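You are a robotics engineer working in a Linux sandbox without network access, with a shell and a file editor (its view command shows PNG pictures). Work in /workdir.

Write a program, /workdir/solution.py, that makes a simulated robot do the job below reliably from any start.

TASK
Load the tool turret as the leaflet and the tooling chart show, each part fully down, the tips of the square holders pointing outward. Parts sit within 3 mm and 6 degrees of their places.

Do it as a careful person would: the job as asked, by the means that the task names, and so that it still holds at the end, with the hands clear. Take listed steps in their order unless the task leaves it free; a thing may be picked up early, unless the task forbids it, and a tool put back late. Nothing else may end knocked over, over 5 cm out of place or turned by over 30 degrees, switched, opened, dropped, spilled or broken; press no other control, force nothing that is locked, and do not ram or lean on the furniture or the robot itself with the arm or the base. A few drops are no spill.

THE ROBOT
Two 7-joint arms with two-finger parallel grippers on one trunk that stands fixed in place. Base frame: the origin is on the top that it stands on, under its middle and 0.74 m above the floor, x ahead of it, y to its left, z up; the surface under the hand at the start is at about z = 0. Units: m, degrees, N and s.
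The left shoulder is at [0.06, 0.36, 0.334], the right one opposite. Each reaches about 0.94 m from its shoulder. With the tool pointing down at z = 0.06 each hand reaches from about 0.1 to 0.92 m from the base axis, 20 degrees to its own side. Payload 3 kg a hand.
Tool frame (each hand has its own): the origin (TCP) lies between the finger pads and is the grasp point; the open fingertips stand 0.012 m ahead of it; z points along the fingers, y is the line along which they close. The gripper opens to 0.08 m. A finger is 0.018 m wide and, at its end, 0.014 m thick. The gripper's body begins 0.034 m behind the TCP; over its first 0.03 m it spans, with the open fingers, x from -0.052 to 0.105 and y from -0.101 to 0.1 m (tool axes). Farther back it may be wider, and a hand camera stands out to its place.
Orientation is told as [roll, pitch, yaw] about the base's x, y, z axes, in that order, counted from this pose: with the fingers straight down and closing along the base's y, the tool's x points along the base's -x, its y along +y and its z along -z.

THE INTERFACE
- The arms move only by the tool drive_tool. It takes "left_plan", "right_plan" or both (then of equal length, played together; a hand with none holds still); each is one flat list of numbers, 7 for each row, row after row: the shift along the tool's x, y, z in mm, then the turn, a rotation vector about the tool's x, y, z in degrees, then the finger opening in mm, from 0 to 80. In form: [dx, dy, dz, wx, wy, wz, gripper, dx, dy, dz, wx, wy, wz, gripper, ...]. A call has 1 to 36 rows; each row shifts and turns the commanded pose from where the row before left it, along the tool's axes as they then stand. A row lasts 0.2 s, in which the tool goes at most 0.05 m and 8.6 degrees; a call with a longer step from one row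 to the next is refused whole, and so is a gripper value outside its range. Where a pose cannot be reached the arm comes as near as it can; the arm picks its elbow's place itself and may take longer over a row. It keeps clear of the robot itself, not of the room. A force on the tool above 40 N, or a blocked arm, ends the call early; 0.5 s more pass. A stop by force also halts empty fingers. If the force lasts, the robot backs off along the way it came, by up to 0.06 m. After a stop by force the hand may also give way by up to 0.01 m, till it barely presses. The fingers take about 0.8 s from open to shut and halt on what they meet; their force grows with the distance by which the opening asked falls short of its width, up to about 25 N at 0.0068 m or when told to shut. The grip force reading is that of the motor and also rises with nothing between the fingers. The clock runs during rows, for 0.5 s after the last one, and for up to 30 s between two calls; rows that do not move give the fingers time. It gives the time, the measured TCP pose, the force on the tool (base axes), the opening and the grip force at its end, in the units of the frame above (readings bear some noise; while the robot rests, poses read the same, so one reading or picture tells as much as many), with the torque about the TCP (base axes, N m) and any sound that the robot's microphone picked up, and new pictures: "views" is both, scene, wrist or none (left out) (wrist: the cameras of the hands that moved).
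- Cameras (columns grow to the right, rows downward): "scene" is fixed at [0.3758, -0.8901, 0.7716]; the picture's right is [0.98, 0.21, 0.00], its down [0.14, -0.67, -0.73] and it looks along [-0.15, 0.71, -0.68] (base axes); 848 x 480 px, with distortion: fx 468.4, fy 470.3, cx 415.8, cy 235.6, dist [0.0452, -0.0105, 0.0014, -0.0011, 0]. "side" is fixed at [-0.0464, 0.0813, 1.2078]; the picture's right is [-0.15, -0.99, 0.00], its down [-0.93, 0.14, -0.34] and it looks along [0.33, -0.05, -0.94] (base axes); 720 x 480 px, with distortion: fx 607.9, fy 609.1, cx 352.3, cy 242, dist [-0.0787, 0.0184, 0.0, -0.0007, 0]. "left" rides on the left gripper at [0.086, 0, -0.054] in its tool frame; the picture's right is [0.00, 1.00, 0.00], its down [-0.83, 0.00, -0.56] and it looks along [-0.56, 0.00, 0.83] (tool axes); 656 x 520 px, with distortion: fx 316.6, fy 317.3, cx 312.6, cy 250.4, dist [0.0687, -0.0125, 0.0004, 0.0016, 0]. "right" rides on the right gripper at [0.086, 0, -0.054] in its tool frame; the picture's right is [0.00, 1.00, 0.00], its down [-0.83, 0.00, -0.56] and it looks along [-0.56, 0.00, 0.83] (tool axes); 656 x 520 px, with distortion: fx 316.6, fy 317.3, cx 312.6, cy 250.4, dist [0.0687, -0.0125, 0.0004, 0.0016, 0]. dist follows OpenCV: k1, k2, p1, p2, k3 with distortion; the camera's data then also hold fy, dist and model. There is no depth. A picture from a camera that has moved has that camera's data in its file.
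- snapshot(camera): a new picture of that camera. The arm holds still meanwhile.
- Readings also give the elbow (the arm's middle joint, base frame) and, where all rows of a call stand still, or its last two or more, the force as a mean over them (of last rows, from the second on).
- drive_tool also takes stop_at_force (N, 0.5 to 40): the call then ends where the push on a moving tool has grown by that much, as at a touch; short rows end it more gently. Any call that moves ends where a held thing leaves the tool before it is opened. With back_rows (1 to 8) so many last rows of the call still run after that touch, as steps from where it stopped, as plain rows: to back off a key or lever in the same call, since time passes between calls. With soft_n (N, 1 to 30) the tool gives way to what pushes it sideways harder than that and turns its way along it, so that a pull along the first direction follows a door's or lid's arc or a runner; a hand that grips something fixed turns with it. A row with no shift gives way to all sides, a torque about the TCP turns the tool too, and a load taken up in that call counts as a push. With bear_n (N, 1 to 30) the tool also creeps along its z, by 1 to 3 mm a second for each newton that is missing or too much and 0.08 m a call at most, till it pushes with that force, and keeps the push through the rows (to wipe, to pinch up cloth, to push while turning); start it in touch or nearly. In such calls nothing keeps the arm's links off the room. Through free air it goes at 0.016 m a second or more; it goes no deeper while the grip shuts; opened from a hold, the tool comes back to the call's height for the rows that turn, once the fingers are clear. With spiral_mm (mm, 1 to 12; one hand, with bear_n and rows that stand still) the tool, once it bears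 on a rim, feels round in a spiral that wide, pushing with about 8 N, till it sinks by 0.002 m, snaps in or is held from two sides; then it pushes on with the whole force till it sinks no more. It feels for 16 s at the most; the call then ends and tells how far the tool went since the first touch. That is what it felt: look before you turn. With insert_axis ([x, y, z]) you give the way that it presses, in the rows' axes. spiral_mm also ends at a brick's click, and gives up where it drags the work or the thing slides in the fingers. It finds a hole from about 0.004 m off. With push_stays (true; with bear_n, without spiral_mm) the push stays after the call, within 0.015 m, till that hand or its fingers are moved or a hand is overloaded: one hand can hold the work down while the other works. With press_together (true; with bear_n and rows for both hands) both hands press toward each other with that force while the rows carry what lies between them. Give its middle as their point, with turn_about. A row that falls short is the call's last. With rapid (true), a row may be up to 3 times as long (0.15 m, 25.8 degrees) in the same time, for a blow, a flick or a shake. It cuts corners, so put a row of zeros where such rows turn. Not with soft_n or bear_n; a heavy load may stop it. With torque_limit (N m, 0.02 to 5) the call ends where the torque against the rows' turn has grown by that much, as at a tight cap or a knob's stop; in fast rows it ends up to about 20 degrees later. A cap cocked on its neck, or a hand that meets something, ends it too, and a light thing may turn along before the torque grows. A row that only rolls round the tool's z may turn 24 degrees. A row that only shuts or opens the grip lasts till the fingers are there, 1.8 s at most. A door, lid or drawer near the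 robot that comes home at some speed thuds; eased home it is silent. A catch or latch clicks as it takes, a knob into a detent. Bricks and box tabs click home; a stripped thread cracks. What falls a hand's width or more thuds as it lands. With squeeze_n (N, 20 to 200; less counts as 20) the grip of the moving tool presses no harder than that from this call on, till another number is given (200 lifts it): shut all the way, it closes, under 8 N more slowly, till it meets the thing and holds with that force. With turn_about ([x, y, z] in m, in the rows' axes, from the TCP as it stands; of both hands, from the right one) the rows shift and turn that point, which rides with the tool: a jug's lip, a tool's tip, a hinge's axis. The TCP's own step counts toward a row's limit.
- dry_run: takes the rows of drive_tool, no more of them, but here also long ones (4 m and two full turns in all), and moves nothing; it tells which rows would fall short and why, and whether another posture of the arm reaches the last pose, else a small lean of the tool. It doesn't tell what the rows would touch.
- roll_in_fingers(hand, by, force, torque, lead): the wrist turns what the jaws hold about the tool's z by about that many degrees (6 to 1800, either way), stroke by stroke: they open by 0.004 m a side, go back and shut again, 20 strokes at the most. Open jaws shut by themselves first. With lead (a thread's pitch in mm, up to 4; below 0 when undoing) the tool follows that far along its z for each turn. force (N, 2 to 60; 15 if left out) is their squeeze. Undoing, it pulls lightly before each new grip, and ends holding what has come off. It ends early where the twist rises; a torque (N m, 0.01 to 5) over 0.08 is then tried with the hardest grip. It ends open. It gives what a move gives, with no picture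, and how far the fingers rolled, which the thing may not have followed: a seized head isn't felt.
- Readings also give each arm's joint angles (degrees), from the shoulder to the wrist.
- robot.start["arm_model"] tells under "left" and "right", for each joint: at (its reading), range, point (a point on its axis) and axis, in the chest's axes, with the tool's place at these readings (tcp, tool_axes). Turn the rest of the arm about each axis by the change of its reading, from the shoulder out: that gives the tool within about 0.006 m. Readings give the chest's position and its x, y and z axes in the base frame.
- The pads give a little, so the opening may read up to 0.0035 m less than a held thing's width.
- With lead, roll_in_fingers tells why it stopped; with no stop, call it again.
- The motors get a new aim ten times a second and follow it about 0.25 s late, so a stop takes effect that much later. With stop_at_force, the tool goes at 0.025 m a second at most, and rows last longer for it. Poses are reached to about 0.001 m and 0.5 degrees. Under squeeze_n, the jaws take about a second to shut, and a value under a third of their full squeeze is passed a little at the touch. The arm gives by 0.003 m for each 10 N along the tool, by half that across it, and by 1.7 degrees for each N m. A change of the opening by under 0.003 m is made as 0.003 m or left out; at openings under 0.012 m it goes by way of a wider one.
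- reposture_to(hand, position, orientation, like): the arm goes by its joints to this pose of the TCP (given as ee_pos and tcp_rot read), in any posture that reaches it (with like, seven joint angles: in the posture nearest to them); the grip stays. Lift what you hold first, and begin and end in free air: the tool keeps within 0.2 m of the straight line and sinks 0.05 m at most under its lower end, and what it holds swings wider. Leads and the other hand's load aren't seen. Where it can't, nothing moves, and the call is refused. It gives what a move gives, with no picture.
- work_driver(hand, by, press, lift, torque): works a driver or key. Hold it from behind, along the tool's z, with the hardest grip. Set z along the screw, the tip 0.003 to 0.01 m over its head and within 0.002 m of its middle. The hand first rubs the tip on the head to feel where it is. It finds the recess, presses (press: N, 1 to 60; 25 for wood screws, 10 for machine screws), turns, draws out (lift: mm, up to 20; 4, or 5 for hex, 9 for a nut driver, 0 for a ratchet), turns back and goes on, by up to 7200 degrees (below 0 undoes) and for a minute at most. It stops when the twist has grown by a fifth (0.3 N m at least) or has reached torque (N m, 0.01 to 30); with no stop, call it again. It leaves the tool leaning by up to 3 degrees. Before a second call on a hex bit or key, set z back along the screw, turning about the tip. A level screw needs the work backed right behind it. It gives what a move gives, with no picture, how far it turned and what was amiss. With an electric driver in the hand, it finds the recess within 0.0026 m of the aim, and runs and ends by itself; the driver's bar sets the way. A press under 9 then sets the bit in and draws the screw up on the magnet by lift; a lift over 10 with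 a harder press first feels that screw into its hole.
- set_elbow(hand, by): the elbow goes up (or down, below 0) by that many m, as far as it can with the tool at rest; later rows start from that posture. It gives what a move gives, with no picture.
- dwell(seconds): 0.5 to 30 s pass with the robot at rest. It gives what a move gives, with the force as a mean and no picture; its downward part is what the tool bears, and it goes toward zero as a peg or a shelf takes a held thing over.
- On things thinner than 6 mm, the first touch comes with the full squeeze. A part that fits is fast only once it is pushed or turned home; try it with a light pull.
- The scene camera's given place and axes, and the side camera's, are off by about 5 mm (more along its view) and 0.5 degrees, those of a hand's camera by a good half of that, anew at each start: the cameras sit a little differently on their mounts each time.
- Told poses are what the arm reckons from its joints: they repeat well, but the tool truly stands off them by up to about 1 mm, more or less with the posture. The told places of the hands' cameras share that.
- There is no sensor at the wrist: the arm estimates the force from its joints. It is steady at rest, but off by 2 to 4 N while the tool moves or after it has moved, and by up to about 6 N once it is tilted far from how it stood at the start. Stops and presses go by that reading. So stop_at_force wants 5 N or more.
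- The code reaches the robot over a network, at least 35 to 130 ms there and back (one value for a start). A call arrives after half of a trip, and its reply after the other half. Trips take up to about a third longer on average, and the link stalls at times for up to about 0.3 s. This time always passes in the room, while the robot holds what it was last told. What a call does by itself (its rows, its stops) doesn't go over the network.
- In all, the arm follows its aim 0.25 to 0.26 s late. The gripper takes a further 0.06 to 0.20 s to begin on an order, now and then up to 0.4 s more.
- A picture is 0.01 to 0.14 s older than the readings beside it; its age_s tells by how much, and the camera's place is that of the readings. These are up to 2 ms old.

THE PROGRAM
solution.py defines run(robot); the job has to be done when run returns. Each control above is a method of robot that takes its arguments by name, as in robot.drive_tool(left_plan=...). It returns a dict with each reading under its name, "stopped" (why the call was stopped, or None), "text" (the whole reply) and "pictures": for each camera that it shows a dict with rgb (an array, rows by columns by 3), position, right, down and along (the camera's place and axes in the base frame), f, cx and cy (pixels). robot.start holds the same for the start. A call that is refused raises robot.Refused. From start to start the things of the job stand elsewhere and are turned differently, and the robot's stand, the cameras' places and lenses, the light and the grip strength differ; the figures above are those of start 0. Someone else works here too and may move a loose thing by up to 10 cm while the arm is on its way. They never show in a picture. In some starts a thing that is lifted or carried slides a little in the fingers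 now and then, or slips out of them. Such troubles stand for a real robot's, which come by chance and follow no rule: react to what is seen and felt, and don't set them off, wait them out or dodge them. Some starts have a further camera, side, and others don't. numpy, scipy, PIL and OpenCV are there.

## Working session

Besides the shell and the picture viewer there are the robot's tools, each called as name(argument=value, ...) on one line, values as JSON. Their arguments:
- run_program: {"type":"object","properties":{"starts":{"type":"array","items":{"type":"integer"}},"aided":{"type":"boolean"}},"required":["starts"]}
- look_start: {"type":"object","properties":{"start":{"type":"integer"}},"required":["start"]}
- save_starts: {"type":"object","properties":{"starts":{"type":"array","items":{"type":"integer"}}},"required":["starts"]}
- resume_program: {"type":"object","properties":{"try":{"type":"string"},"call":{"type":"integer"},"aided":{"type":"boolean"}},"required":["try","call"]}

Start 0 reads:
clock: 0.0
left_ee_pos: [0.4725, 0.3697, 0.354]
left_tcp_rot: [0.0, 0.0, 0.0]
left_force: [0.0, 0.0, 0.0]
left_wrist_torque: [0.0, 0.0, 0.0]
left_width: 0.0801
left_finger_force: 0.0
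left_joint angles: [-1.4, -24.6, 0.0, 140.7, 0.0, 64.0, -1.4]
left_elbow: [0.0041, 0.3591, 0.656]
right_ee_pos: [0.6242, -0.0884, 0.2721]
right_tcp_rot: [0.0, 0.0, 0.0]
right_force: [0.0, 0.0, 0.0]
right_wrist_torque: [0.0, 0.0, 0.0]
right_width: 0.0801
right_finger_force: 0.1
right_joint angles: [21.6, 16.6, 4.4, 105.6, -1.5, 57.9, 26.7]
right_elbow: [0.2149, -0.292, 0.6131]
chest position: [-0.0001, 0.0, 0.334]
chest axes: [[1.0, 0.0, 0.0], [0.0, 1.0, 0.0], [0.0, 0.0, 1.0]]
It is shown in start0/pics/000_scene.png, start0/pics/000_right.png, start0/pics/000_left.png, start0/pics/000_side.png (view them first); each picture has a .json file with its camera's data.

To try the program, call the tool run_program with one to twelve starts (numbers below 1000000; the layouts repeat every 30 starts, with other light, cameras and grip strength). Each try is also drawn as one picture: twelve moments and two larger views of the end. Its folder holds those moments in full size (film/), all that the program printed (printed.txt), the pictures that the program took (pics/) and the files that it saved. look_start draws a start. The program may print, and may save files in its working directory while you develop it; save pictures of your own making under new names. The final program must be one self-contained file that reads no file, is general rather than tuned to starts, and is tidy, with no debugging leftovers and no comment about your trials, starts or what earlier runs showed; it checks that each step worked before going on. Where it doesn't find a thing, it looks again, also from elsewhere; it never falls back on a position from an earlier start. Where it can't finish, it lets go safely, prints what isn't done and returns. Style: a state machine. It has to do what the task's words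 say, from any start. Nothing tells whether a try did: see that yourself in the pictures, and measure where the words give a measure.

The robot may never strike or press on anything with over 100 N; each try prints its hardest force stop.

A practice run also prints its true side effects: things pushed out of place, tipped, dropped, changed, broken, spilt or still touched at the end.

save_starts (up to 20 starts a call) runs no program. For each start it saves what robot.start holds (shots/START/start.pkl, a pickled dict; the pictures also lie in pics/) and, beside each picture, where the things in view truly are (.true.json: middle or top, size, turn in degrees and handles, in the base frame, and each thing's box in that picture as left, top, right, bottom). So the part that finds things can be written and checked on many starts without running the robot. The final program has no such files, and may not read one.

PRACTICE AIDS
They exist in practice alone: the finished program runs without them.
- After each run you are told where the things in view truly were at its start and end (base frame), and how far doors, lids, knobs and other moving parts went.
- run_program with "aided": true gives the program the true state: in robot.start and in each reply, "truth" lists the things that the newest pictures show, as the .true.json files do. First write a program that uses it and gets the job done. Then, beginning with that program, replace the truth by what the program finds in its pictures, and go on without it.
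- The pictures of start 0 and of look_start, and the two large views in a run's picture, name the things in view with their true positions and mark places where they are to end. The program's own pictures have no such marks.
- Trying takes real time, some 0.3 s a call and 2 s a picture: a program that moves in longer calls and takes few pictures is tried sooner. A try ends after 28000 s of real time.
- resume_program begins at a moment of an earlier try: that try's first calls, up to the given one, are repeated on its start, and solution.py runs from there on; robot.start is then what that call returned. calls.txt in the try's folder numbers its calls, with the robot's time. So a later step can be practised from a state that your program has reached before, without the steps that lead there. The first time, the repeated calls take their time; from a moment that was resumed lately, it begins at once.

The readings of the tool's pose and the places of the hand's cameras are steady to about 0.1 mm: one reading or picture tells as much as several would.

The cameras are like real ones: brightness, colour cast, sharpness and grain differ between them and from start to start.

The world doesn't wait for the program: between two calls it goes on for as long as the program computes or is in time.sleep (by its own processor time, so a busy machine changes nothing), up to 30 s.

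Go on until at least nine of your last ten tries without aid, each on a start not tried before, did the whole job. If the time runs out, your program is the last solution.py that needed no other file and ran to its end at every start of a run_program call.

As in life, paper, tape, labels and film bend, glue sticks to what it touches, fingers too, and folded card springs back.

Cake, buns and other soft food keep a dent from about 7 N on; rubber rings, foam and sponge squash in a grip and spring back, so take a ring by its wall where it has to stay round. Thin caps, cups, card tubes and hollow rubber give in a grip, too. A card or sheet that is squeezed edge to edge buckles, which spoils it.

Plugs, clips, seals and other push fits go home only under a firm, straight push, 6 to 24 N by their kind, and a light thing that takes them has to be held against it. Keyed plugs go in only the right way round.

```bash
cd /workdir; ls -laR . | head -60; for f in start0/pics/*.json; do echo $f; cat $f; echo; done; nproc; free -g; python3 -V
```

```text
.:
total 16
drwxr-xr-x  4 agent agent 4096 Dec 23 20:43 .
drwxr-xr-x 22 root  root  4096 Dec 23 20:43 ..
drwxr-xr-x  2 agent agent 4096 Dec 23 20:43 pics
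drwxr-xr-x  3 agent agent 4096 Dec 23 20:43 start0

./pics:
total 8
drwxr-xr-x 2 agent agent 4096 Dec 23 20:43 .
drwxr-xr-x 4 agent agent 4096 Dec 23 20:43 ..

./start0:
total 12
drwxr-xr-x 3 agent agent 4096 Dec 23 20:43 .
drwxr-xr-x 4 agent agent 4096 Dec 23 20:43 ..
drwxr-xr-x 2 agent agent 4096 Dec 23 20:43 pics

./start0/pics:
total 1908
drwxr-xr-x 2 agent agent   4096 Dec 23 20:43 .
drwxr-xr-x 3 agent agent   4096 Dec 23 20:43 ..
-rw-r--r-- 1 agent agent    270 Jan  1  1970 000_left.json
-rw-r--r-- 1 agent agent 438673 Jan  1  1970 000_left.png
-rw-r--r-- 1 agent agent    274 Jan  1  1970 000_right.json
-rw-r--r-- 1 agent agent 391845 Jan  1  1970 000_right.png
-rw-r--r-- 1 agent agent    276 Jan  1  1970 000_scene.json
-rw-r--r-- 1 agent agent 568229 Jan  1  1970 000_scene.png
-rw-r--r-- 1 agent agent    275 Jan  1  1970 000_side.json
-rw-r--r-- 1 agent agent 524201 Jan  1  1970 000_side.png
start0/pics/000_left.json
{"position": [0.3865, 0.3693, 0.4078], "right": [-0.0021, 1.0, 0.0013], "down": [0.8272, 0.001, 0.562], "along": [0.562, 0.0023, -0.8272], "f": 316.6, "cx": 312.6, "cy": 250.4, "fy": 317.3, "dist": [0.0687, -0.0125, 0.0004, 0.0016, 0], "model": "radial", "age_s": 0.049}
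start0/pics/000_right.json
{"position": [0.5383, -0.0879, 0.3266], "right": [-0.0019, 1.0, 0.0015], "down": [0.8269, 0.0007, 0.5623], "along": [0.5623, 0.0023, -0.8269], "f": 316.6, "cx": 312.6, "cy": 250.4, "fy": 317.3, "dist": [0.0687, -0.0125, 0.0004, 0.0016, 0], "model": "radial", "age_s": 0.042}
start0/pics/000_scene.json
{"position": [0.3758, -0.8901, 0.7716], "right": [0.9781, 0.2081, 0.0], "down": [0.1422, -0.6684, -0.7301], "along": [-0.152, 0.7141, -0.6833], "f": 468.4, "cx": 415.8, "cy": 235.6, "fy": 470.3, "dist": [0.0452, -0.0105, 0.0014, -0.0011, 0], "model": "radial", "age_s": 0.066}
start0/pics/000_side.json
{"position": [-0.0464, 0.0813, 1.2078], "right": [-0.1493, -0.9888, 0.0], "down": [-0.9313, 0.1406, -0.336], "along": [0.3323, -0.0502, -0.9418], "f": 607.9, "cx": 352.3, "cy": 242.0, "fy": 609.1, "dist": [-0.0787, 0.0184, 0.0, -0.0007, 0], "model": "radial", "age_s": 0.063}
2
               total        used        free      shared  buff/cache   available
Mem:               3           0           3           0           0           3
Swap:              0           0           0
Python 3.13.15
```

View /workdir/start0/pics/000_scene.png

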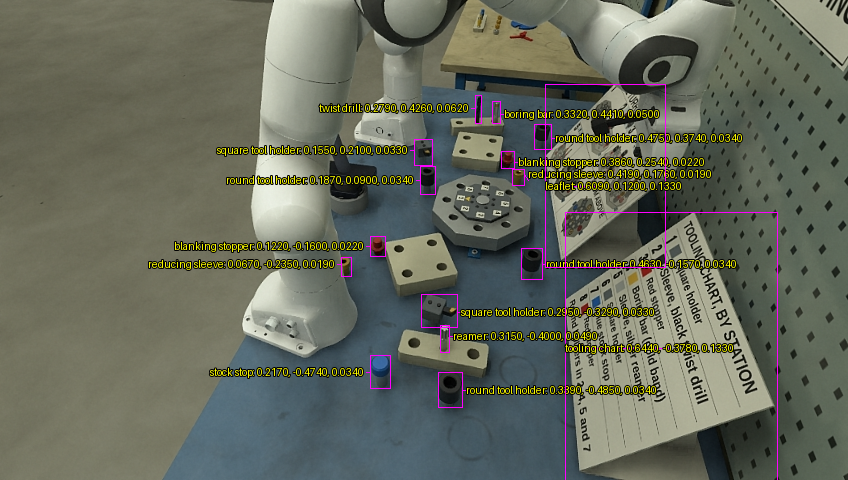

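View /workdir/start0/pics/000_right.png

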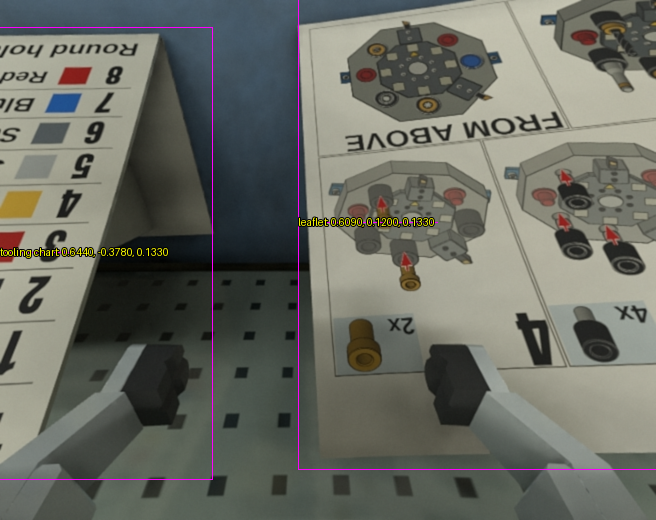

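View /workdir/start0/pics/000_left.png

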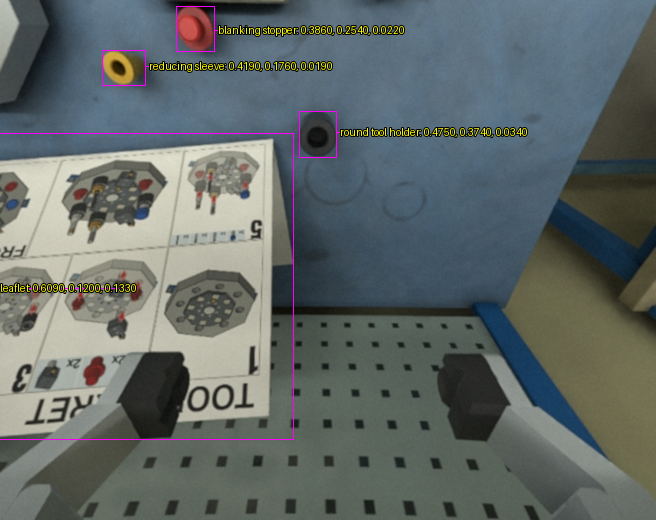

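View /workdir/start0/pics/000_side.png

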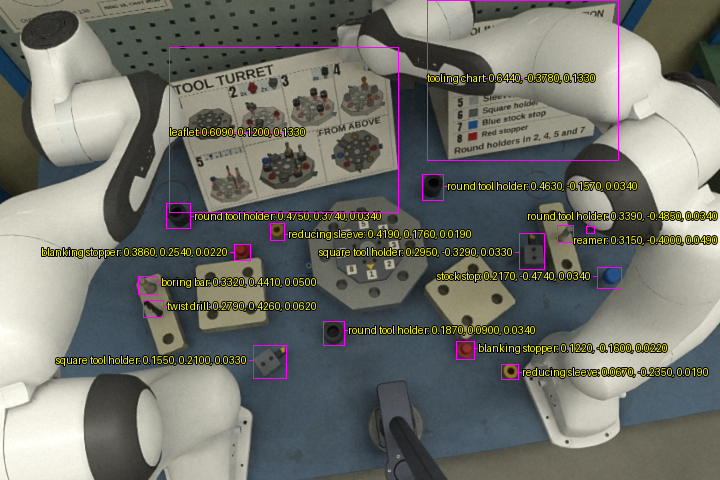

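save_starts(starts=[0,1,2,3,4,5,6,7,8,9,10,11,12,13,14,15,16,17,18,19])

```text
shots/0: start.pkl, pics/000_scene.true.json, pics/000_right.true.json, pics/000_left.true.json, pics/000_side.true.json
shots/1: start.pkl, pics/000_scene.true.json, pics/000_right.true.json, pics/000_left.true.json, pics/000_side.true.json
shots/2: start.pkl, pics/000_scene.true.json, pics/000_right.true.json, pics/000_left.true.json, pics/000_side.true.json
shots/3: start.pkl, pics/000_scene.true.json, pics/000_right.true.json, pics/000_left.true.json, pics/000_side.true.json
shots/4: start.pkl, pics/000_scene.true.json, pics/000_right.true.json, pics/000_left.true.json, pics/000_side.true.json
shots/5: start.pkl, pics/000_scene.true.json, pics/000_right.true.json, pics/000_left.true.json, pics/000_side.true.json
shots/6: start.pkl, pics/000_scene.true.json, pics/000_right.true.json, pics/000_left.true.json, pics/000_side.true.json
shots/7: start.pkl, pics/000_scene.true.json, pics/000_right.true.json, pics/000_left.true.json, pics/000_side.true.json
shots/8: start.pkl, pics/000_scene.true.json, pics/000_right.true.json, pics/000_left.true.json, pics/000_side.true.json
shots/9: start.pkl, pics/000_scene.true.json, pics/000_right.true.json, pics/000_left.true.json, pics/000_side.true.json
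shots/10: start.pkl, pics/000_scene.true.json, pics/000_right.true.json, pics/000_left.true.json, pics/000_side.true.json
shots/11: start.pkl, pics/000_scene.true.json, pics/000_right.true.json, pics/000_left.true.json, pics/000_side.true.json
shots/12: start.pkl, pics/000_scene.true.json, pics/000_right.true.json, pics/000_left.true.json, pics/000_side.true.json
shots/13: start.pkl, pics/000_scene.true.json, pics/000_right.true.json, pics/000_left.true.json, pics/000_side.true.json
shots/14: start.pkl, pics/000_scene.true.json, pics/000_right.true.json, pics/000_left.true.json, pics/000_side.true.json
shots/15: start.pkl, pics/000_scene.true.json, pics/000_right.true.json, pics/000_left.true.json, pics/000_side.true.json
shots/16: start.pkl, pics/000_scene.true.json, pics/000_right.true.json, pics/000_left.true.json, pics/000_side.true.json
shots/17: start.pkl, pics/000_scene.true.json, pics/000_right.true.json, pics/000_left.true.json, pics/000_side.true.json
shots/18: start.pkl, pics/000_scene.true.json, pics/000_right.true.json, pics/000_left.true.json, pics/000_side.true.json
shots/19: start.pkl, pics/000_scene.true.json, pics/000_right.true.json, pics/000_left.true.json, pics/000_side.true.json
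```

look_start(start=1)

```text
clock: 0.0
left_ee_pos: [0.439, 0.509, 0.3588]
left_tcp_rot: [0.0, -0.1, 0.1]
left_force: [0.0, 0.0, 0.0]
left_wrist_torque: [0.0, 0.0, 0.0]
left_width: 0.08
left_finger_force: 0.1
left_joint angles: [-21.9, -25.9, 0.4, 141.1, 0.2, 64.8, -21.5]
left_elbow: [0.0009, 0.336, 0.6541]
right_ee_pos: [0.6205, 0.0271, 0.3399]
right_tcp_rot: [0.0, 0.0, 0.0]
right_force: [0.0, 0.0, 0.0]
right_wrist_torque: [0.0, 0.0, 0.0]
right_width: 0.08
right_finger_force: 0.1
right_joint angles: [30.7, 23.8, 4.9, 84.6, -2.1, 71.6, 35.8]
right_elbow: [0.231, -0.25, 0.5899]
chest position: [-0.0001, 0.0001, 0.334]
chest axes: [[1.0, 0.0, 0.0], [0.0, 1.0, 0.0], [0.0, 0.0, 1.0]]
pictures: runs/002_start1/pics/000_scene.png, runs/002_start1/pics/000_right.png, runs/002_start1/pics/000_left.png, runs/002_start1/pics/000_side.png
```

save_starts(starts=[20,21,22,23,24,25,26,27,28,29])

```text
shots/20: start.pkl, pics/000_scene.true.json, pics/000_right.true.json, pics/000_left.true.json, pics/000_side.true.json
shots/21: start.pkl, pics/000_scene.true.json, pics/000_right.true.json, pics/000_left.true.json, pics/000_side.true.json
shots/22: start.pkl, pics/000_scene.true.json, pics/000_right.true.json, pics/000_left.true.json, pics/000_side.true.json
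shots/23: start.pkl, pics/000_scene.true.json, pics/000_right.true.json, pics/000_left.true.json, pics/000_side.true.json
shots/24: start.pkl, pics/000_scene.true.json, pics/000_right.true.json, pics/000_left.true.json, pics/000_side.true.json
shots/25: start.pkl, pics/000_scene.true.json, pics/000_right.true.json, pics/000_left.true.json, pics/000_side.true.json
shots/26: start.pkl, pics/000_scene.true.json, pics/000_right.true.json, pics/000_left.true.json, pics/000_side.true.json
shots/27: start.pkl, pics/000_scene.true.json, pics/000_right.true.json, pics/000_left.true.json, pics/000_side.true.json
shots/28: start.pkl, pics/000_scene.true.json, pics/000_right.true.json, pics/000_left.true.json, pics/000_side.true.json
shots/29: start.pkl, pics/000_scene.true.json, pics/000_right.true.json, pics/000_left.true.json, pics/000_side.true.json
```

```bash
cd /workdir; cat shots/0/pics/000_scene.true.json; echo; cat shots/0/pics/000_side.true.json | head -c 1500; ls shots/0/pics; python3 -c "
import pickle
s=pickle.load(open('shots/0/start.pkl','rb'))
for k,v in s.items():
    if k=='pictures':
        for c,p in v.items(): print(c,{a:(b if a!='rgb' else b.shape) for a,b in p.items()})
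    else: print(k,repr(v))
"; pip list 2>/dev/null; which gcc g++ cc
```

```text
{"time_s": 0.0, "things": [{"name": "round tool holder", "centre": [0.475, 0.374, 0.034], "size": [0.039, 0.039, 0.068], "yaw": 93.0, "tilt": 0, "foot_top_z": [0.0, 0.068], "box": [534, 124, 551, 149]}, {"name": "round tool holder", "centre": [0.187, 0.09, 0.034], "size": [0.039, 0.039, 0.068], "yaw": -27.0, "tilt": 0, "foot_top_z": [0.0, 0.068], "box": [420, 166, 435, 194]}, {"name": "round tool holder", "centre": [0.339, -0.485, 0.034], "size": [0.039, 0.039, 0.068], "yaw": -4.0, "tilt": 0, "foot_top_z": [0.0, 0.068], "box": [438, 372, 462, 407]}, {"name": "round tool holder", "centre": [0.463, -0.157, 0.034], "size": [0.039, 0.039, 0.068], "yaw": -68.0, "tilt": 0, "foot_top_z": [0.0, 0.068], "box": [521, 248, 542, 279]}, {"name": "square tool holder", "centre": [0.155, 0.21, 0.033], "size": [0.064, 0.04, 0.065], "yaw": -62.0, "tilt": 0, "foot_top_z": [0.0, 0.065], "box": [414, 139, 432, 165]}, {"name": "square tool holder", "centre": [0.295, -0.329, 0.033], "size": [0.064, 0.04, 0.065], "yaw": -10.0, "tilt": 0, "foot_top_z": [0.0, 0.065], "box": [421, 294, 457, 327]}, {"name": "blanking stopper", "centre": [0.386, 0.254, 0.022], "size": [0.034, 0.034, 0.044], "yaw": 129.0, "tilt": 0, "foot_top_z": [0.0, 0.044], "box": [501, 151, 514, 168]}, {"name": "blanking stopper", "centre": [0.122, -0.16, 0.022], "size": [0.034, 0.034, 0.044], "yaw": -76.0, "tilt": 0, "foot_top_z": [0.0, 0.044], "box": [370, 236, 385, 256]}, {"name": "reducing sleeve", "centre": [0.419, 0.176, 0.019], "size": [0.028, 0.028, 0.038], "yaw": 107.0, "tilt": 0, "foot_top_z": [0.0, 0.038], "box": [512, 169, 524, 185]}, {"name": "reducing sleeve", "centre": [0.067, -0.235, 0.019], "size": [0.028, 0.028, 0.038], "yaw": -113.0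, "tilt": 0, "foot_top_z": [0.0, 0.038], "box": [341, 257, 351, 276]}, {"name": "twist drill", "centre": [0.279, 0.426, 0.062], "size": [0.012, 0.012, 0.116], "yaw": -74.0, "tilt": 0, "foot_top_z": [0.004, 0.12], "box": [475, 95, 481, 123]}, {"name": "reamer", "centre": [0.315, -0.4, 0.049], "size": [0.013, 0.013, 0.09], "yaw": -90.0, "tilt": 0, "foot_top_z": [0.004, 0.094], "box": [440, 325, 449, 352]}, {"name": "boring bar", "centre": [0.332, 0.441, 0.05], "size": [0.02, 0.02, 0.092], "yaw": -74.0, "tilt": 0, "foot_top_z": [0.004, 0.096], "box": [492, 101, 500, 123]}, {"name": "stock stop", "centre": [0.217, -0.474, 0.034], "size": [0.032, 0.032, 0.068], "yaw": 35.0, "tilt": 0, "foot_top_z": [0.0, 0.068], "box": [370, 355, 390, 388]}, {"name": "leaflet", "centre": [0.609, 0.12, 0.133], "size": [0.42, 0.193, 0.265], "yaw": -84.0, "tilt": 0, "foot_top_z": [0.0, 0.265], "box": [545, 84, 665, 267]}, {"name": "tooling chart", "centre": [0.644, -0.378, 0.133], "size": [0.34, 0.193, 0.265], "yaw": -88.0, "tilt": 0, "foot_top_z": [0.0, 0.265], "box": [565, 212, 777, 486]}]}
{"time_s": 0.0, "things": [{"name": "round tool holder", "centre": [0.475, 0.374, 0.034], "size": [0.039, 0.039, 0.068], "yaw": 93.0, "tilt": 0, "foot_top_z": [0.0, 0.068], "box": [166, 203, 190, 228]}, {"name": "round tool holder", "centre": [0.187, 0.09, 0.034], "size": [0.039, 0.039, 0.068], "yaw": -27.0, "tilt": 0, "foot_top_z": [0.0, 0.068], "box": [323, 321, 344, 345]}, {"name": "round tool holder", "centre": [0.339, -0.485, 0.034], "size": [0.039, 0.039, 0.068], "yaw": -4.0, "tilt": 0, "foot_top_z": [0.0, 0.068], "box": [586, 226, 594, 233]}, {"name": "round tool holder", "centre": [0.463, -0.157, 0.034], "size": [0.039, 0.039, 0.068], "yaw": -68.0, "tilt": 0, "foot_top_z": [0.0, 0.068], "box": [422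, 174, 443, 200]}, {"name": "square tool holder", "centre": [0.155, 0.21, 0.033], "size": [0.064, 0.04, 0.065], "yaw": -62.0, "tilt": 0, "foot_top_z": [0.0, 0.065], "box": [253, 345, 286, 378]}, {"name": "square tool holder", "centre": [0.295, -0.329, 0.033], "size": [0.064, 0.04, 0.065], "yaw": -10.0, "tilt": 0, "foot_top_z": [0.0, 0.065], "box": [519, 233, 544, 269]}, {"name": "blanking stopper", "centre": [0.386, 0.254, 0.022], "size": [0.034, 0.034, 0.044], "yaw": 129.0, "tilt": 0, "foot_top_z": [0.0, 0.044], "box": [234, 244, 250, 260]}, {"name": "blanking stopper", "centre": [0.122, -0.16, 0.022], "size": [0.034, 0.034, 0.044], "yaw": -76.0, "tilt": 0, "foot_top_z": [0.0, 0.044], "box": [456, 341, 474, 359]}, {"name": "reducing sleeve", "centre": [0.419, 0.176, 0.019],000_left.json
000_left.png
000_left.true.json
000_right.json
000_right.png
000_right.true.json
000_scene.json
000_scene.png
000_scene.true.json
000_side.json
000_side.png
000_side.true.json
stopped None
text 'clock: 0.0\nleft_ee_pos: [0.4725, 0.3697, 0.354]\nleft_tcp_rot: [0.0, 0.0, 0.0]\nleft_force: [0.0, 0.0, 0.0]\nleft_wrist_torque: [0.0, 0.0, 0.0]\nleft_width: 0.0801\nleft_finger_force: 0.0\nleft_joint angles: [-1.4, -24.6, 0.0, 140.7, 0.0, 64.0, -1.4]\nleft_elbow: [0.0041, 0.3591, 0.656]\nright_ee_pos: [0.6242, -0.0884, 0.2721]\nright_tcp_rot: [0.0, 0.0, 0.0]\nright_force: [0.0, 0.0, 0.0]\nright_wrist_torque: [0.0, 0.0, 0.0]\nright_width: 0.0801\nright_finger_force: 0.1\nright_joint angles: [21.6, 16.6, 4.4, 105.6, -1.5, 57.9, 26.7]\nright_elbow: [0.2149, -0.292, 0.6131]\nchest position: [-0.0001, 0.0, 0.334]\nchest axes: [[1.0, 0.0, 0.0], [0.0, 1.0, 0.0], [0.0, 0.0, 1.0]]'
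clock 0.0
left_ee_pos [0.4725, 0.3697, 0.354]
left_tcp_rot [0.0, 0.0, 0.0]
left_force [0.0, 0.0, 0.0]
left_wrist_torque [0.0, 0.0, 0.0]
left_width 0.0801
left_finger_force 0.0
left_joint angles [-1.4, -24.6, 0.0, 140.7, 0.0, 64.0, -1.4]
left_elbow [0.0041, 0.3591, 0.656]
right_ee_pos [0.6242, -0.0884, 0.2721]
right_tcp_rot [0.0, 0.0, 0.0]
right_force [0.0, 0.0, 0.0]
right_wrist_torque [0.0, 0.0, 0.0]
right_width 0.0801
right_finger_force 0.1
right_joint angles [21.6, 16.6, 4.4, 105.6, -1.5, 57.9, 26.7]
right_elbow [0.2149, -0.292, 0.6131]
chest position [-0.0001, 0.0, 0.334]
chest axes [[1.0, 0.0, 0.0], [0.0, 1.0, 0.0], [0.0, 0.0, 1.0]]
scene {'position': array([ 0.3758, -0.8901,  0.7716]), 'right': array([0.9781, 0.2081, 0.    ]), 'down': array([ 0.1422, -0.6684, -0.7301]), 'along': array([-0.152 ,  0.7141, -0.6833]), 'f': 468.4, 'cx': 415.8, 'cy': 235.6, 'fy': 470.3, 'dist': array([ 0.0452, -0.0105,  0.0014, -0.0011,  0.    ]), 'model': 'radial', 'age_s': 0.066, 'rgb': (480, 848, 3)}
right {'position': array([ 0.5383, -0.0879,  0.3266]), 'right': array([-0.0019,  1.    ,  0.0015]), 'down': array([8.269e-01, 7.000e-04, 5.623e-01]), 'along': array([ 0.5623,  0.0023, -0.8269]), 'f': 316.6, 'cx': 312.6, 'cy': 250.4, 'fy': 317.3, 'dist': array([ 0.0687, -0.0125,  0.0004,  0.0016,  0.    ]), 'model': 'radial', 'age_s': 0.042, 'rgb': (520, 656, 3)}
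left {'position': array([0.3865, 0.3693, 0.4078]), 'right': array([-0.0021,  1.    ,  0.0013]), 'down': array([0.8272, 0.001 , 0.562 ]), 'along': array([ 0.562 ,  0.0023, -0.8272]), 'f': 316.6, 'cx': 312.6, 'cy': 250.4, 'fy': 317.3, 'dist': array([ 0.0687, -0.0125,  0.0004,  0.0016,  0.    ]), 'model': 'radial', 'age_s': 0.049, 'rgb': (520, 656, 3)}
side {'position': array([-0.0464,  0.0813,  1.2078]), 'right': array([-0.1493, -0.9888,  0.    ]), 'down': array([-0.9313,  0.1406, -0.336 ]), 'along': array([ 0.3323, -0.0502, -0.9418]), 'f': 607.9, 'cx': 352.3, 'cy': 242.0, 'fy': 609.1, 'dist': array([-0.0787,  0.0184,  0.    , -0.0007,  0.    ]), 'model': 'radial', 'age_s': 0.063, 'rgb': (480, 720, 3)}
arm_model {'left': {'at': [-1.36, -24.59, 0.01, 140.66, 0.01, 63.95, -1.36], 'range': [[-164.0, 164.0], [-99.0, 99.0], [-164.0, 164.0], [6.0, 174.0], [-164.0, 164.0], [-33.0, 179.0], [-209.0, 119.0]], 'point': [[0.06, 0.36, 0.0], [0.06, 0.36, 0.0], [-0.0715, 0.3569, 0.2874], [0.0035, 0.3586, 0.3217], [0.3846, 0.3676, 0.2271], [0.3846, 0.3676, 0.2271], [0.4726, 0.3697, 0.1201]], 'axis': [[0.0, 0.0, -1.0], [-0.0238, 0.9997, 0.0], [0.416, 0.0099, -0.9093], [-0.0236, 0.9997, 0.0001], [-0.898, -0.0212, 0.4394], [-0.0237, 0.9997, 0.0], [0.0003, 0.0001, 1.0]], 'slides': [False, False, False, False, False, False, False], 'tcp': [0.4725, 0.3697, 0.0201], 'tool_axes': [[-1.0, 0.0, 0.0003], [0.0, 1.0, -0.0001], [-0.0003, -0.0001, -1.0]]}, 'right': {'at': [21.64, 16.59, 4.42, 105.58, -1.5, 57.86, 26.66], 'range': [[-164.0, 164.0], [-99.0, 99.0], [-164.0, 164.0], [6.0, 174.0], [-164.0, 164.0], [-33.0, 179.0], [-209.0, 119.0]], 'point': [[0.06, -0.36, 0.0], [0.06, -0.36, 0.0], [0.1439, -0.3267, 0.3029], [0.2148, -0.2917, 0.2794], [0.5456, -0.128, 0.1451], [0.5456, -0.128, 0.1451], [0.6243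, -0.0885, 0.0381]], 'axis': [[0.0, 0.0, 1.0], [-0.3688, 0.9295, 0.0], [0.2654, 0.1053, 0.9584], [-0.4363, 0.8995, 0.022], [0.7569, 0.3801, -0.5316], [-0.4489, 0.8936, -0.0002], [0.0004, 0.0, -1.0]], 'slides': [False, False, False, False, False, False, False], 'tcp': [0.6243, -0.0885, -0.0619], 'tool_axes': [[-1.0, -0.0002, -0.0004], [-0.0002, 1.0, 0.0], [0.0004, 0.0, -1.0]]}}which: no gcc in (/usr/local/sbin:/usr/local/bin:/usr/sbin:/usr/bin:/sbin:/bin)
which: no g++ in (/usr/local/sbin:/usr/local/bin:/usr/sbin:/usr/bin:/sbin:/bin)
which: no cc in (/usr/local/sbin:/usr/local/bin:/usr/sbin:/usr/bin:/sbin:/bin)
```

View /workdir/runs/002_start1/pics/000_scene.png

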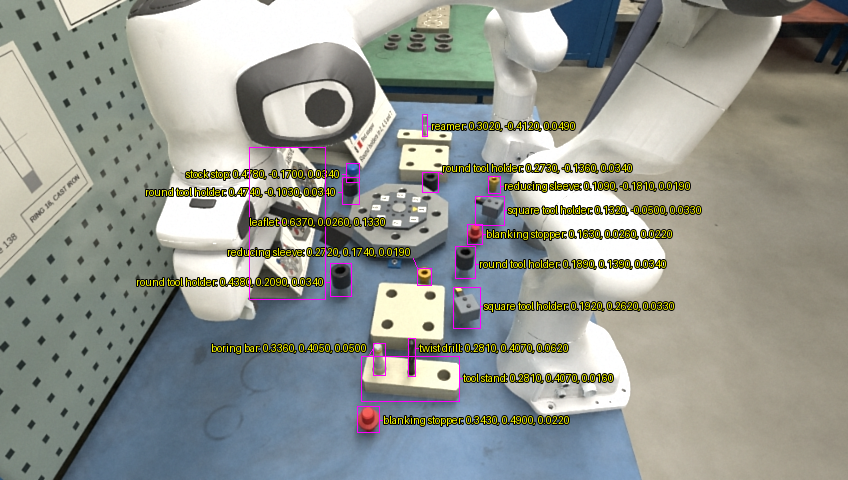

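View /workdir/runs/002_start1/pics/000_side.png

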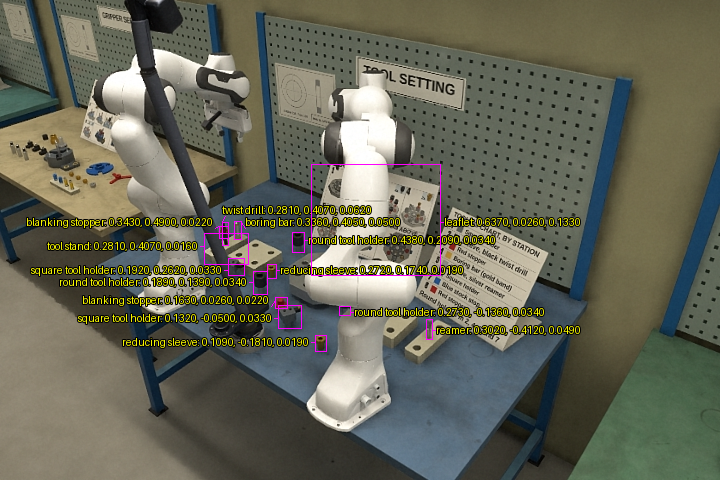

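```bash
cd /workdir; mkdir -p dev view; cat > dev/survey.py <<'E'
import pickle, json, glob, numpy as np, cv2
for s in range(30):
    st=pickle.load(open(f'shots/{s}/start.pkl','rb'))
    print(s, st['left_ee_pos'], st['right_ee_pos'], st['left_tcp_rot'], st['right_tcp_rot'], st['chest position'], {c:(np.round(p['position'],2).tolist(), p['rgb'].shape[:2], round(p['f'])) for c,p in st['pictures'].items() if c in('scene','side')}, {c:(p['rgb'].shape[:2],round(p['f'])) for c,p in st['pictures'].items() if c in('left','right')})
E
python3 dev/survey.py; python3 -c "
import numpy, scipy, cv2, PIL; print(numpy.__version__, scipy.__version__, cv2.__version__, PIL.__version__)
import pkgutil; print([m.name for m in pkgutil.iter_modules() if 'site-packages' in str(m.module_finder.path)])"
```

```text
0 [0.4725, 0.3697, 0.354] [0.6242, -0.0884, 0.2721] [0.0, 0.0, 0.0] [0.0, 0.0, 0.0] [-0.0001, 0.0, 0.334] {'scene': ([0.38, -0.89, 0.77], (480, 848), 468), 'side': ([-0.05, 0.08, 1.21], (480, 720), 608)} {'right': ((520, 656), 317), 'left': ((520, 656), 317)}
1 [0.439, 0.509, 0.3588] [0.6205, 0.0271, 0.3399] [0.0, -0.1, 0.1] [0.0, 0.0, 0.0] [-0.0001, 0.0001, 0.334] {'scene': ([0.25, 0.87, 0.73], (480, 848), 476), 'side': ([-0.83, -1.06, 1.16], (480, 720), 608)} {'right': ((520, 656), 317), 'left': ((520, 656), 317)}
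2 [0.615, 0.0366, 0.3072] [0.4188, -0.3771, 0.3538] [0.0, 0.0, 0.0] [0.0, 0.0, 0.1] [-0.0001, -0.0001, 0.3339] {'scene': ([0.1, -1.31, 1.03], (480, 848), 644), 'side': ([-0.46, -1.44, 1.28], (480, 720), 608)} {'right': ((520, 656), 317), 'left': ((520, 656), 317)}
3 [0.5493, 0.1161, 0.3046] [0.6945, -0.3598, 0.3042] [0.0, 0.0, -0.1] [0.0, 0.0, 0.0] [0.0001, -0.0, 0.3341] {'scene': ([0.63, -0.9, 0.87], (480, 848), 426), 'side': ([-0.3, 0.33, 0.91], (480, 720), 457)} {'right': ((520, 656), 317), 'left': ((520, 656), 317)}
4 [0.5246, 0.3528, 0.3254] [0.6216, -0.1859, 0.3341] [0.1, -0.1, -0.1] [0.0, 0.1, 0.1] [0.0002, 0.0002, 0.334] {'scene': ([0.18, 0.79, 0.83], (480, 848), 502), 'side': ([-0.04, 1.28, 0.55], (480, 720), 608)} {'right': ((520, 656), 317), 'left': ((520, 656), 317)}
5 [0.3985, 0.5424, 0.3008] [0.5986, 0.0366, 0.3002] [0.1, -0.1, 0.1] [0.0, 0.0, 0.1] [0.0001, 0.0002, 0.334] {'scene': ([0.63, -0.63, 0.87], (480, 848), 379), 'side': ([-0.46, -0.76, 1.09], (480, 720), 608)} {'right': ((520, 656), 317), 'left': ((520, 656), 317)}
6 [0.2812, 0.4338, 0.3625] [0.5427, 0.1047, 0.2991] [0.0, 0.0, 0.0] [-0.1, 0.1, -0.2] [-0.0, 0.0, 0.3339] {'scene': ([0.48, -0.65, 0.68], (480, 848), 461), 'side': ([-0.14, 0.18, 1.13], (480, 720), 538)} {'right': ((520, 656), 317), 'left': ((520, 656), 317)}
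7 [0.4916, 0.3218, 0.3094] [0.5297, -0.0414, 0.3247] [0.0, 0.0, 0.0] [0.0, 0.0, 0.0] [-0.0001, 0.0, 0.334] {'scene': ([-0.09, 0.01, 0.89], (480, 848), 374), 'side': ([0.31, 0.18, 1.22], (480, 720), 403)} {'right': ((520, 656), 317), 'left': ((520, 656), 317)}
8 [0.4493, 0.2694, 0.3734] [0.5527, -0.203, 0.3581] [0.0, 0.0, 0.0] [0.0, 0.0, 0.1] [-0.0001, -0.0, 0.3339] {'scene': ([-0.1, -0.01, 0.89], (480, 848), 364), 'side': ([-0.06, -0.03, 1.23], (480, 720), 608)} {'right': ((520, 656), 317), 'left': ((520, 656), 317)}
9 [0.6254, 0.3021, 0.3682] [0.5388, -0.2715, 0.2772] [0.0, 0.0, 0.1] [0.0, 0.0, 0.1] [0.0001, -0.0, 0.3339] {'scene': ([0.35, -1.24, 1.43], (480, 848), 644), 'side': ([0.0, 0.11, 1.13], (480, 720), 535)} {'right': ((520, 656), 317), 'left': ((520, 656), 317)}
10 [0.5694, 0.3822, 0.2965] [0.537, -0.1403, 0.2813] [0.0, 0.0, 0.0] [0.0, 0.0, 0.0] [-0.0001, 0.0, 0.334] {'scene': ([0.16, 0.78, 0.71], (480, 848), 520), 'side': ([0.02, -0.97, 0.71], (480, 720), 480)} {'right': ((520, 656), 317), 'left': ((520, 656), 317)}
11 [0.4824, 0.0519, 0.3684] [0.4599, -0.3865, 0.3035] [0.0, 0.0, 0.0] [0.0, 0.0, 0.1] [0.0001, -0.0001, 0.3339] {'scene': ([0.17, -0.86, 0.98], (480, 848), 370), 'side': ([-0.76, -2.09, 0.92], (480, 720), 608)} {'right': ((520, 656), 317), 'left': ((520, 656), 317)}
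12 [0.5542, -0.0302, 0.3078] [0.3856, -0.4887, 0.3523] [0.0, 0.1, 0.0] [0.0, 0.0, 0.2] [0.0, 0.0001, 0.3339] {'scene': ([-0.13, -1.17, 1.16], (480, 848), 644), 'side': ([0.16, -0.3, 1.25], (480, 720), 513)} {'right': ((520, 656), 317), 'left': ((520, 656), 317)}
13 [0.6571, 0.0, 0.3106] [0.4128, -0.4544, 0.2991] [0.0, 0.0, 0.0] [-0.1, 0.0, 0.1] [0.0001, 0.0001, 0.3342] {'scene': ([0.44, 0.6, 0.7], (480, 848), 546), 'side': ([-0.01, -1.1, 0.44], (480, 720), 552)} {'right': ((520, 656), 317), 'left': ((520, 656), 317)}
14 [0.5359, 0.4045, 0.2889] [0.6214, -0.1589, 0.3639] [0.0, 0.0, -0.1] [0.0, 0.0, 0.0] [0.0001, -0.0001, 0.3339] {'scene': ([-0.1, -0.01, 0.89], (480, 848), 369), 'side': ([-0.06, 0.06, 1.16], (480, 720), 540)} {'right': ((520, 656), 317), 'left': ((520, 656), 317)}
15 [0.5218, 0.3428, 0.3422] [0.634, -0.0948, 0.2764] [0.0, 0.0, -0.1] [0.0, 0.0, 0.0] [0.0001, 0.0001, 0.334] {'scene': ([-0.1, -0.0, 0.89], (480, 848), 394), 'side': ([0.62, -0.47, 1.47], (480, 720), 499)} {'right': ((520, 656), 317), 'left': ((520, 656), 317)}
16 [0.6681, 0.1981, 0.3199] [0.5693, -0.3876, 0.2669] [0.0, 0.0, 0.0] [0.0, 0.0, 0.0] [0.0, -0.0001, 0.334] {'scene': ([0.67, 0.6, 0.94], (480, 848), 455), 'side': ([-0.07, 0.09, 1.2], (480, 720), 502)} {'right': ((520, 656), 317), 'left': ((520, 656), 317)}
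17 [0.3988, 0.5406, 0.3698] [0.4852, 0.009, 0.2903] [0.0, 0.0, 0.0] [0.0, 0.0, 0.0] [0.0, 0.0, 0.334] {'scene': ([0.18, -0.73, 0.75], (480, 848), 612), 'side': ([-0.07, 1.18, 0.55], (480, 720), 557)} {'right': ((520, 656), 317), 'left': ((520, 656), 317)}
18 [0.3436, 0.5069, 0.291] [0.5737, 0.0024, 0.3018] [0.0, 0.0, 0.0] [0.0, 0.0, 0.0] [0.0, 0.0001, 0.334] {'scene': ([0.48, -0.7, 0.75], (480, 848), 469), 'side': ([-0.1, 1.15, 0.57], (480, 720), 537)} {'right': ((520, 656), 317), 'left': ((520, 656), 317)}
19 [0.4463, 0.4312, 0.3648] [0.6434, 0.0382, 0.2968] [0.0, 0.0, 0.2] [0.0, 0.0, 0.0] [0.0, 0.0, 0.3341] {'scene': ([0.06, 0.76, 0.89], (480, 848), 538), 'side': ([-0.0, 0.17, 1.15], (480, 720), 603)} {'right': ((520, 656), 317), 'left': ((520, 656), 317)}
20 [0.5113, 0.2441, 0.3286] [0.6049, -0.3354, 0.2895] [0.0, 0.0, 0.0] [-0.1, 0.0, 0.1] [0.0002, 0.0001, 0.3338] {'scene': ([0.19, -0.93, 0.8], (480, 848), 501), 'side': ([-0.01, 0.12, 1.14], (480, 720), 532)} {'right': ((520, 656), 317), 'left': ((520, 656), 317)}
21 [0.3154, 0.4398, 0.3348] [0.5534, 0.0837, 0.3418] [0.2, 0.0, -0.1] [0.0, 0.0, 0.0] [0.0, 0.0001, 0.3341] {'scene': ([-0.11, 0.03, 0.89], (480, 848), 308), 'side': ([0.36, 0.39, 1.22], (480, 720), 409)} {'right': ((520, 656), 317), 'left': ((520, 656), 317)}
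22 [0.6046, 0.1419, 0.3201] [0.5066, -0.3284, 0.36] [0.0, 0.0, 0.0] [0.0, 0.0, 0.1] [0.0001, -0.0, 0.3341] {'scene': ([0.19, -0.98, 0.82], (480, 848), 529), 'side': ([-0.15, 0.04, 1.17], (480, 720), 512)} {'right': ((520, 656), 317), 'left': ((520, 656), 317)}
23 [0.4477, 0.3813, 0.3343] [0.6263, -0.0439, 0.2986] [0.0, -0.1, 0.0] [0.0, 0.0, 0.0] [-0.0001, -0.0, 0.334] {'scene': ([-0.1, -0.0, 0.88], (480, 848), 288), 'side': ([0.18, 0.24, 1.28], (480, 720), 371)} {'right': ((520, 656), 317), 'left': ((520, 656), 317)}
24 [0.5997, 0.0778, 0.2874] [0.4674, -0.2914, 0.3317] [0.1, -0.1, 0.0] [0.0, 0.0, 0.0] [0.0, 0.0001, 0.334] {'scene': ([0.16, -0.9, 0.93], (480, 848), 537), 'side': ([-1.53, -2.21, 1.18], (480, 720), 608)} {'right': ((520, 656), 317), 'left': ((520, 656), 317)}
25 [0.4816, 0.4681, 0.2786] [0.5544, -0.0412, 0.2812] [-0.1, 0.0, -0.1] [0.0, 0.1, 0.0] [-0.0001, -0.0, 0.334] {'scene': ([0.57, -0.74, 0.8], (480, 848), 462), 'side': ([-0.15, 0.19, 1.15], (480, 720), 544)} {'right': ((520, 656), 317), 'left': ((520, 656), 317)}
26 [0.5259, 0.1262, 0.3485] [0.5388, -0.3969, 0.2916] [0.0, 0.0, 0.0] [0.0, 0.0, 0.1] [-0.0, 0.0, 0.3339] {'scene': ([0.36, 0.67, 0.77], (480, 848), 599), 'side': ([-0.74, -1.9, 1.45], (480, 720), 608)} {'right': ((520, 656), 317), 'left': ((520, 656), 317)}
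27 [0.4454, 0.5025, 0.3457] [0.5126, 0.0308, 0.3311] [0.1, 0.0, 0.1] [0.0, 0.1, 0.1] [0.0001, 0.0001, 0.3341] {'scene': ([0.33, -0.87, 0.74], (480, 848), 494), 'side': ([-0.15, 0.09, 1.21], (480, 720), 578)} {'right': ((520, 656), 317), 'left': ((520, 656), 317)}
28 [0.4099, 0.5321, 0.3628] [0.4839, 0.0317, 0.2887] [-0.1, 0.0, 0.1] [0.0, 0.1, 0.0] [0.0001, -0.0001, 0.334] {'scene': ([0.26, 1.36, 0.89], (480, 848), 644), 'side': ([-0.32, 1.6, 1.09], (480, 720), 608)} {'right': ((520, 656), 317), 'left': ((520, 656), 317)}
29 [0.6338, 0.2743, 0.3183] [0.6705, -0.1692, 0.3082] [0.0, 0.0, 0.0] [0.0, 0.0, 0.0] [0.0002, -0.0001, 0.334] {'scene': ([0.61, 1.01, 0.86], (480, 848), 644), 'side': ([0.06, 0.78, 0.62], (480, 720), 472)} {'right': ((520, 656), 317), 'left': ((520, 656), 317)}
2.3.5 1.16.1 4.12.0 12.3.0
['OpenGL', 'PIL', 'absl', 'etils', 'fsspec', 'glfw', 'importlib_resources', 'mujoco', 'numpy', 'scipy', 'typing_extensions', 'zipp']
```

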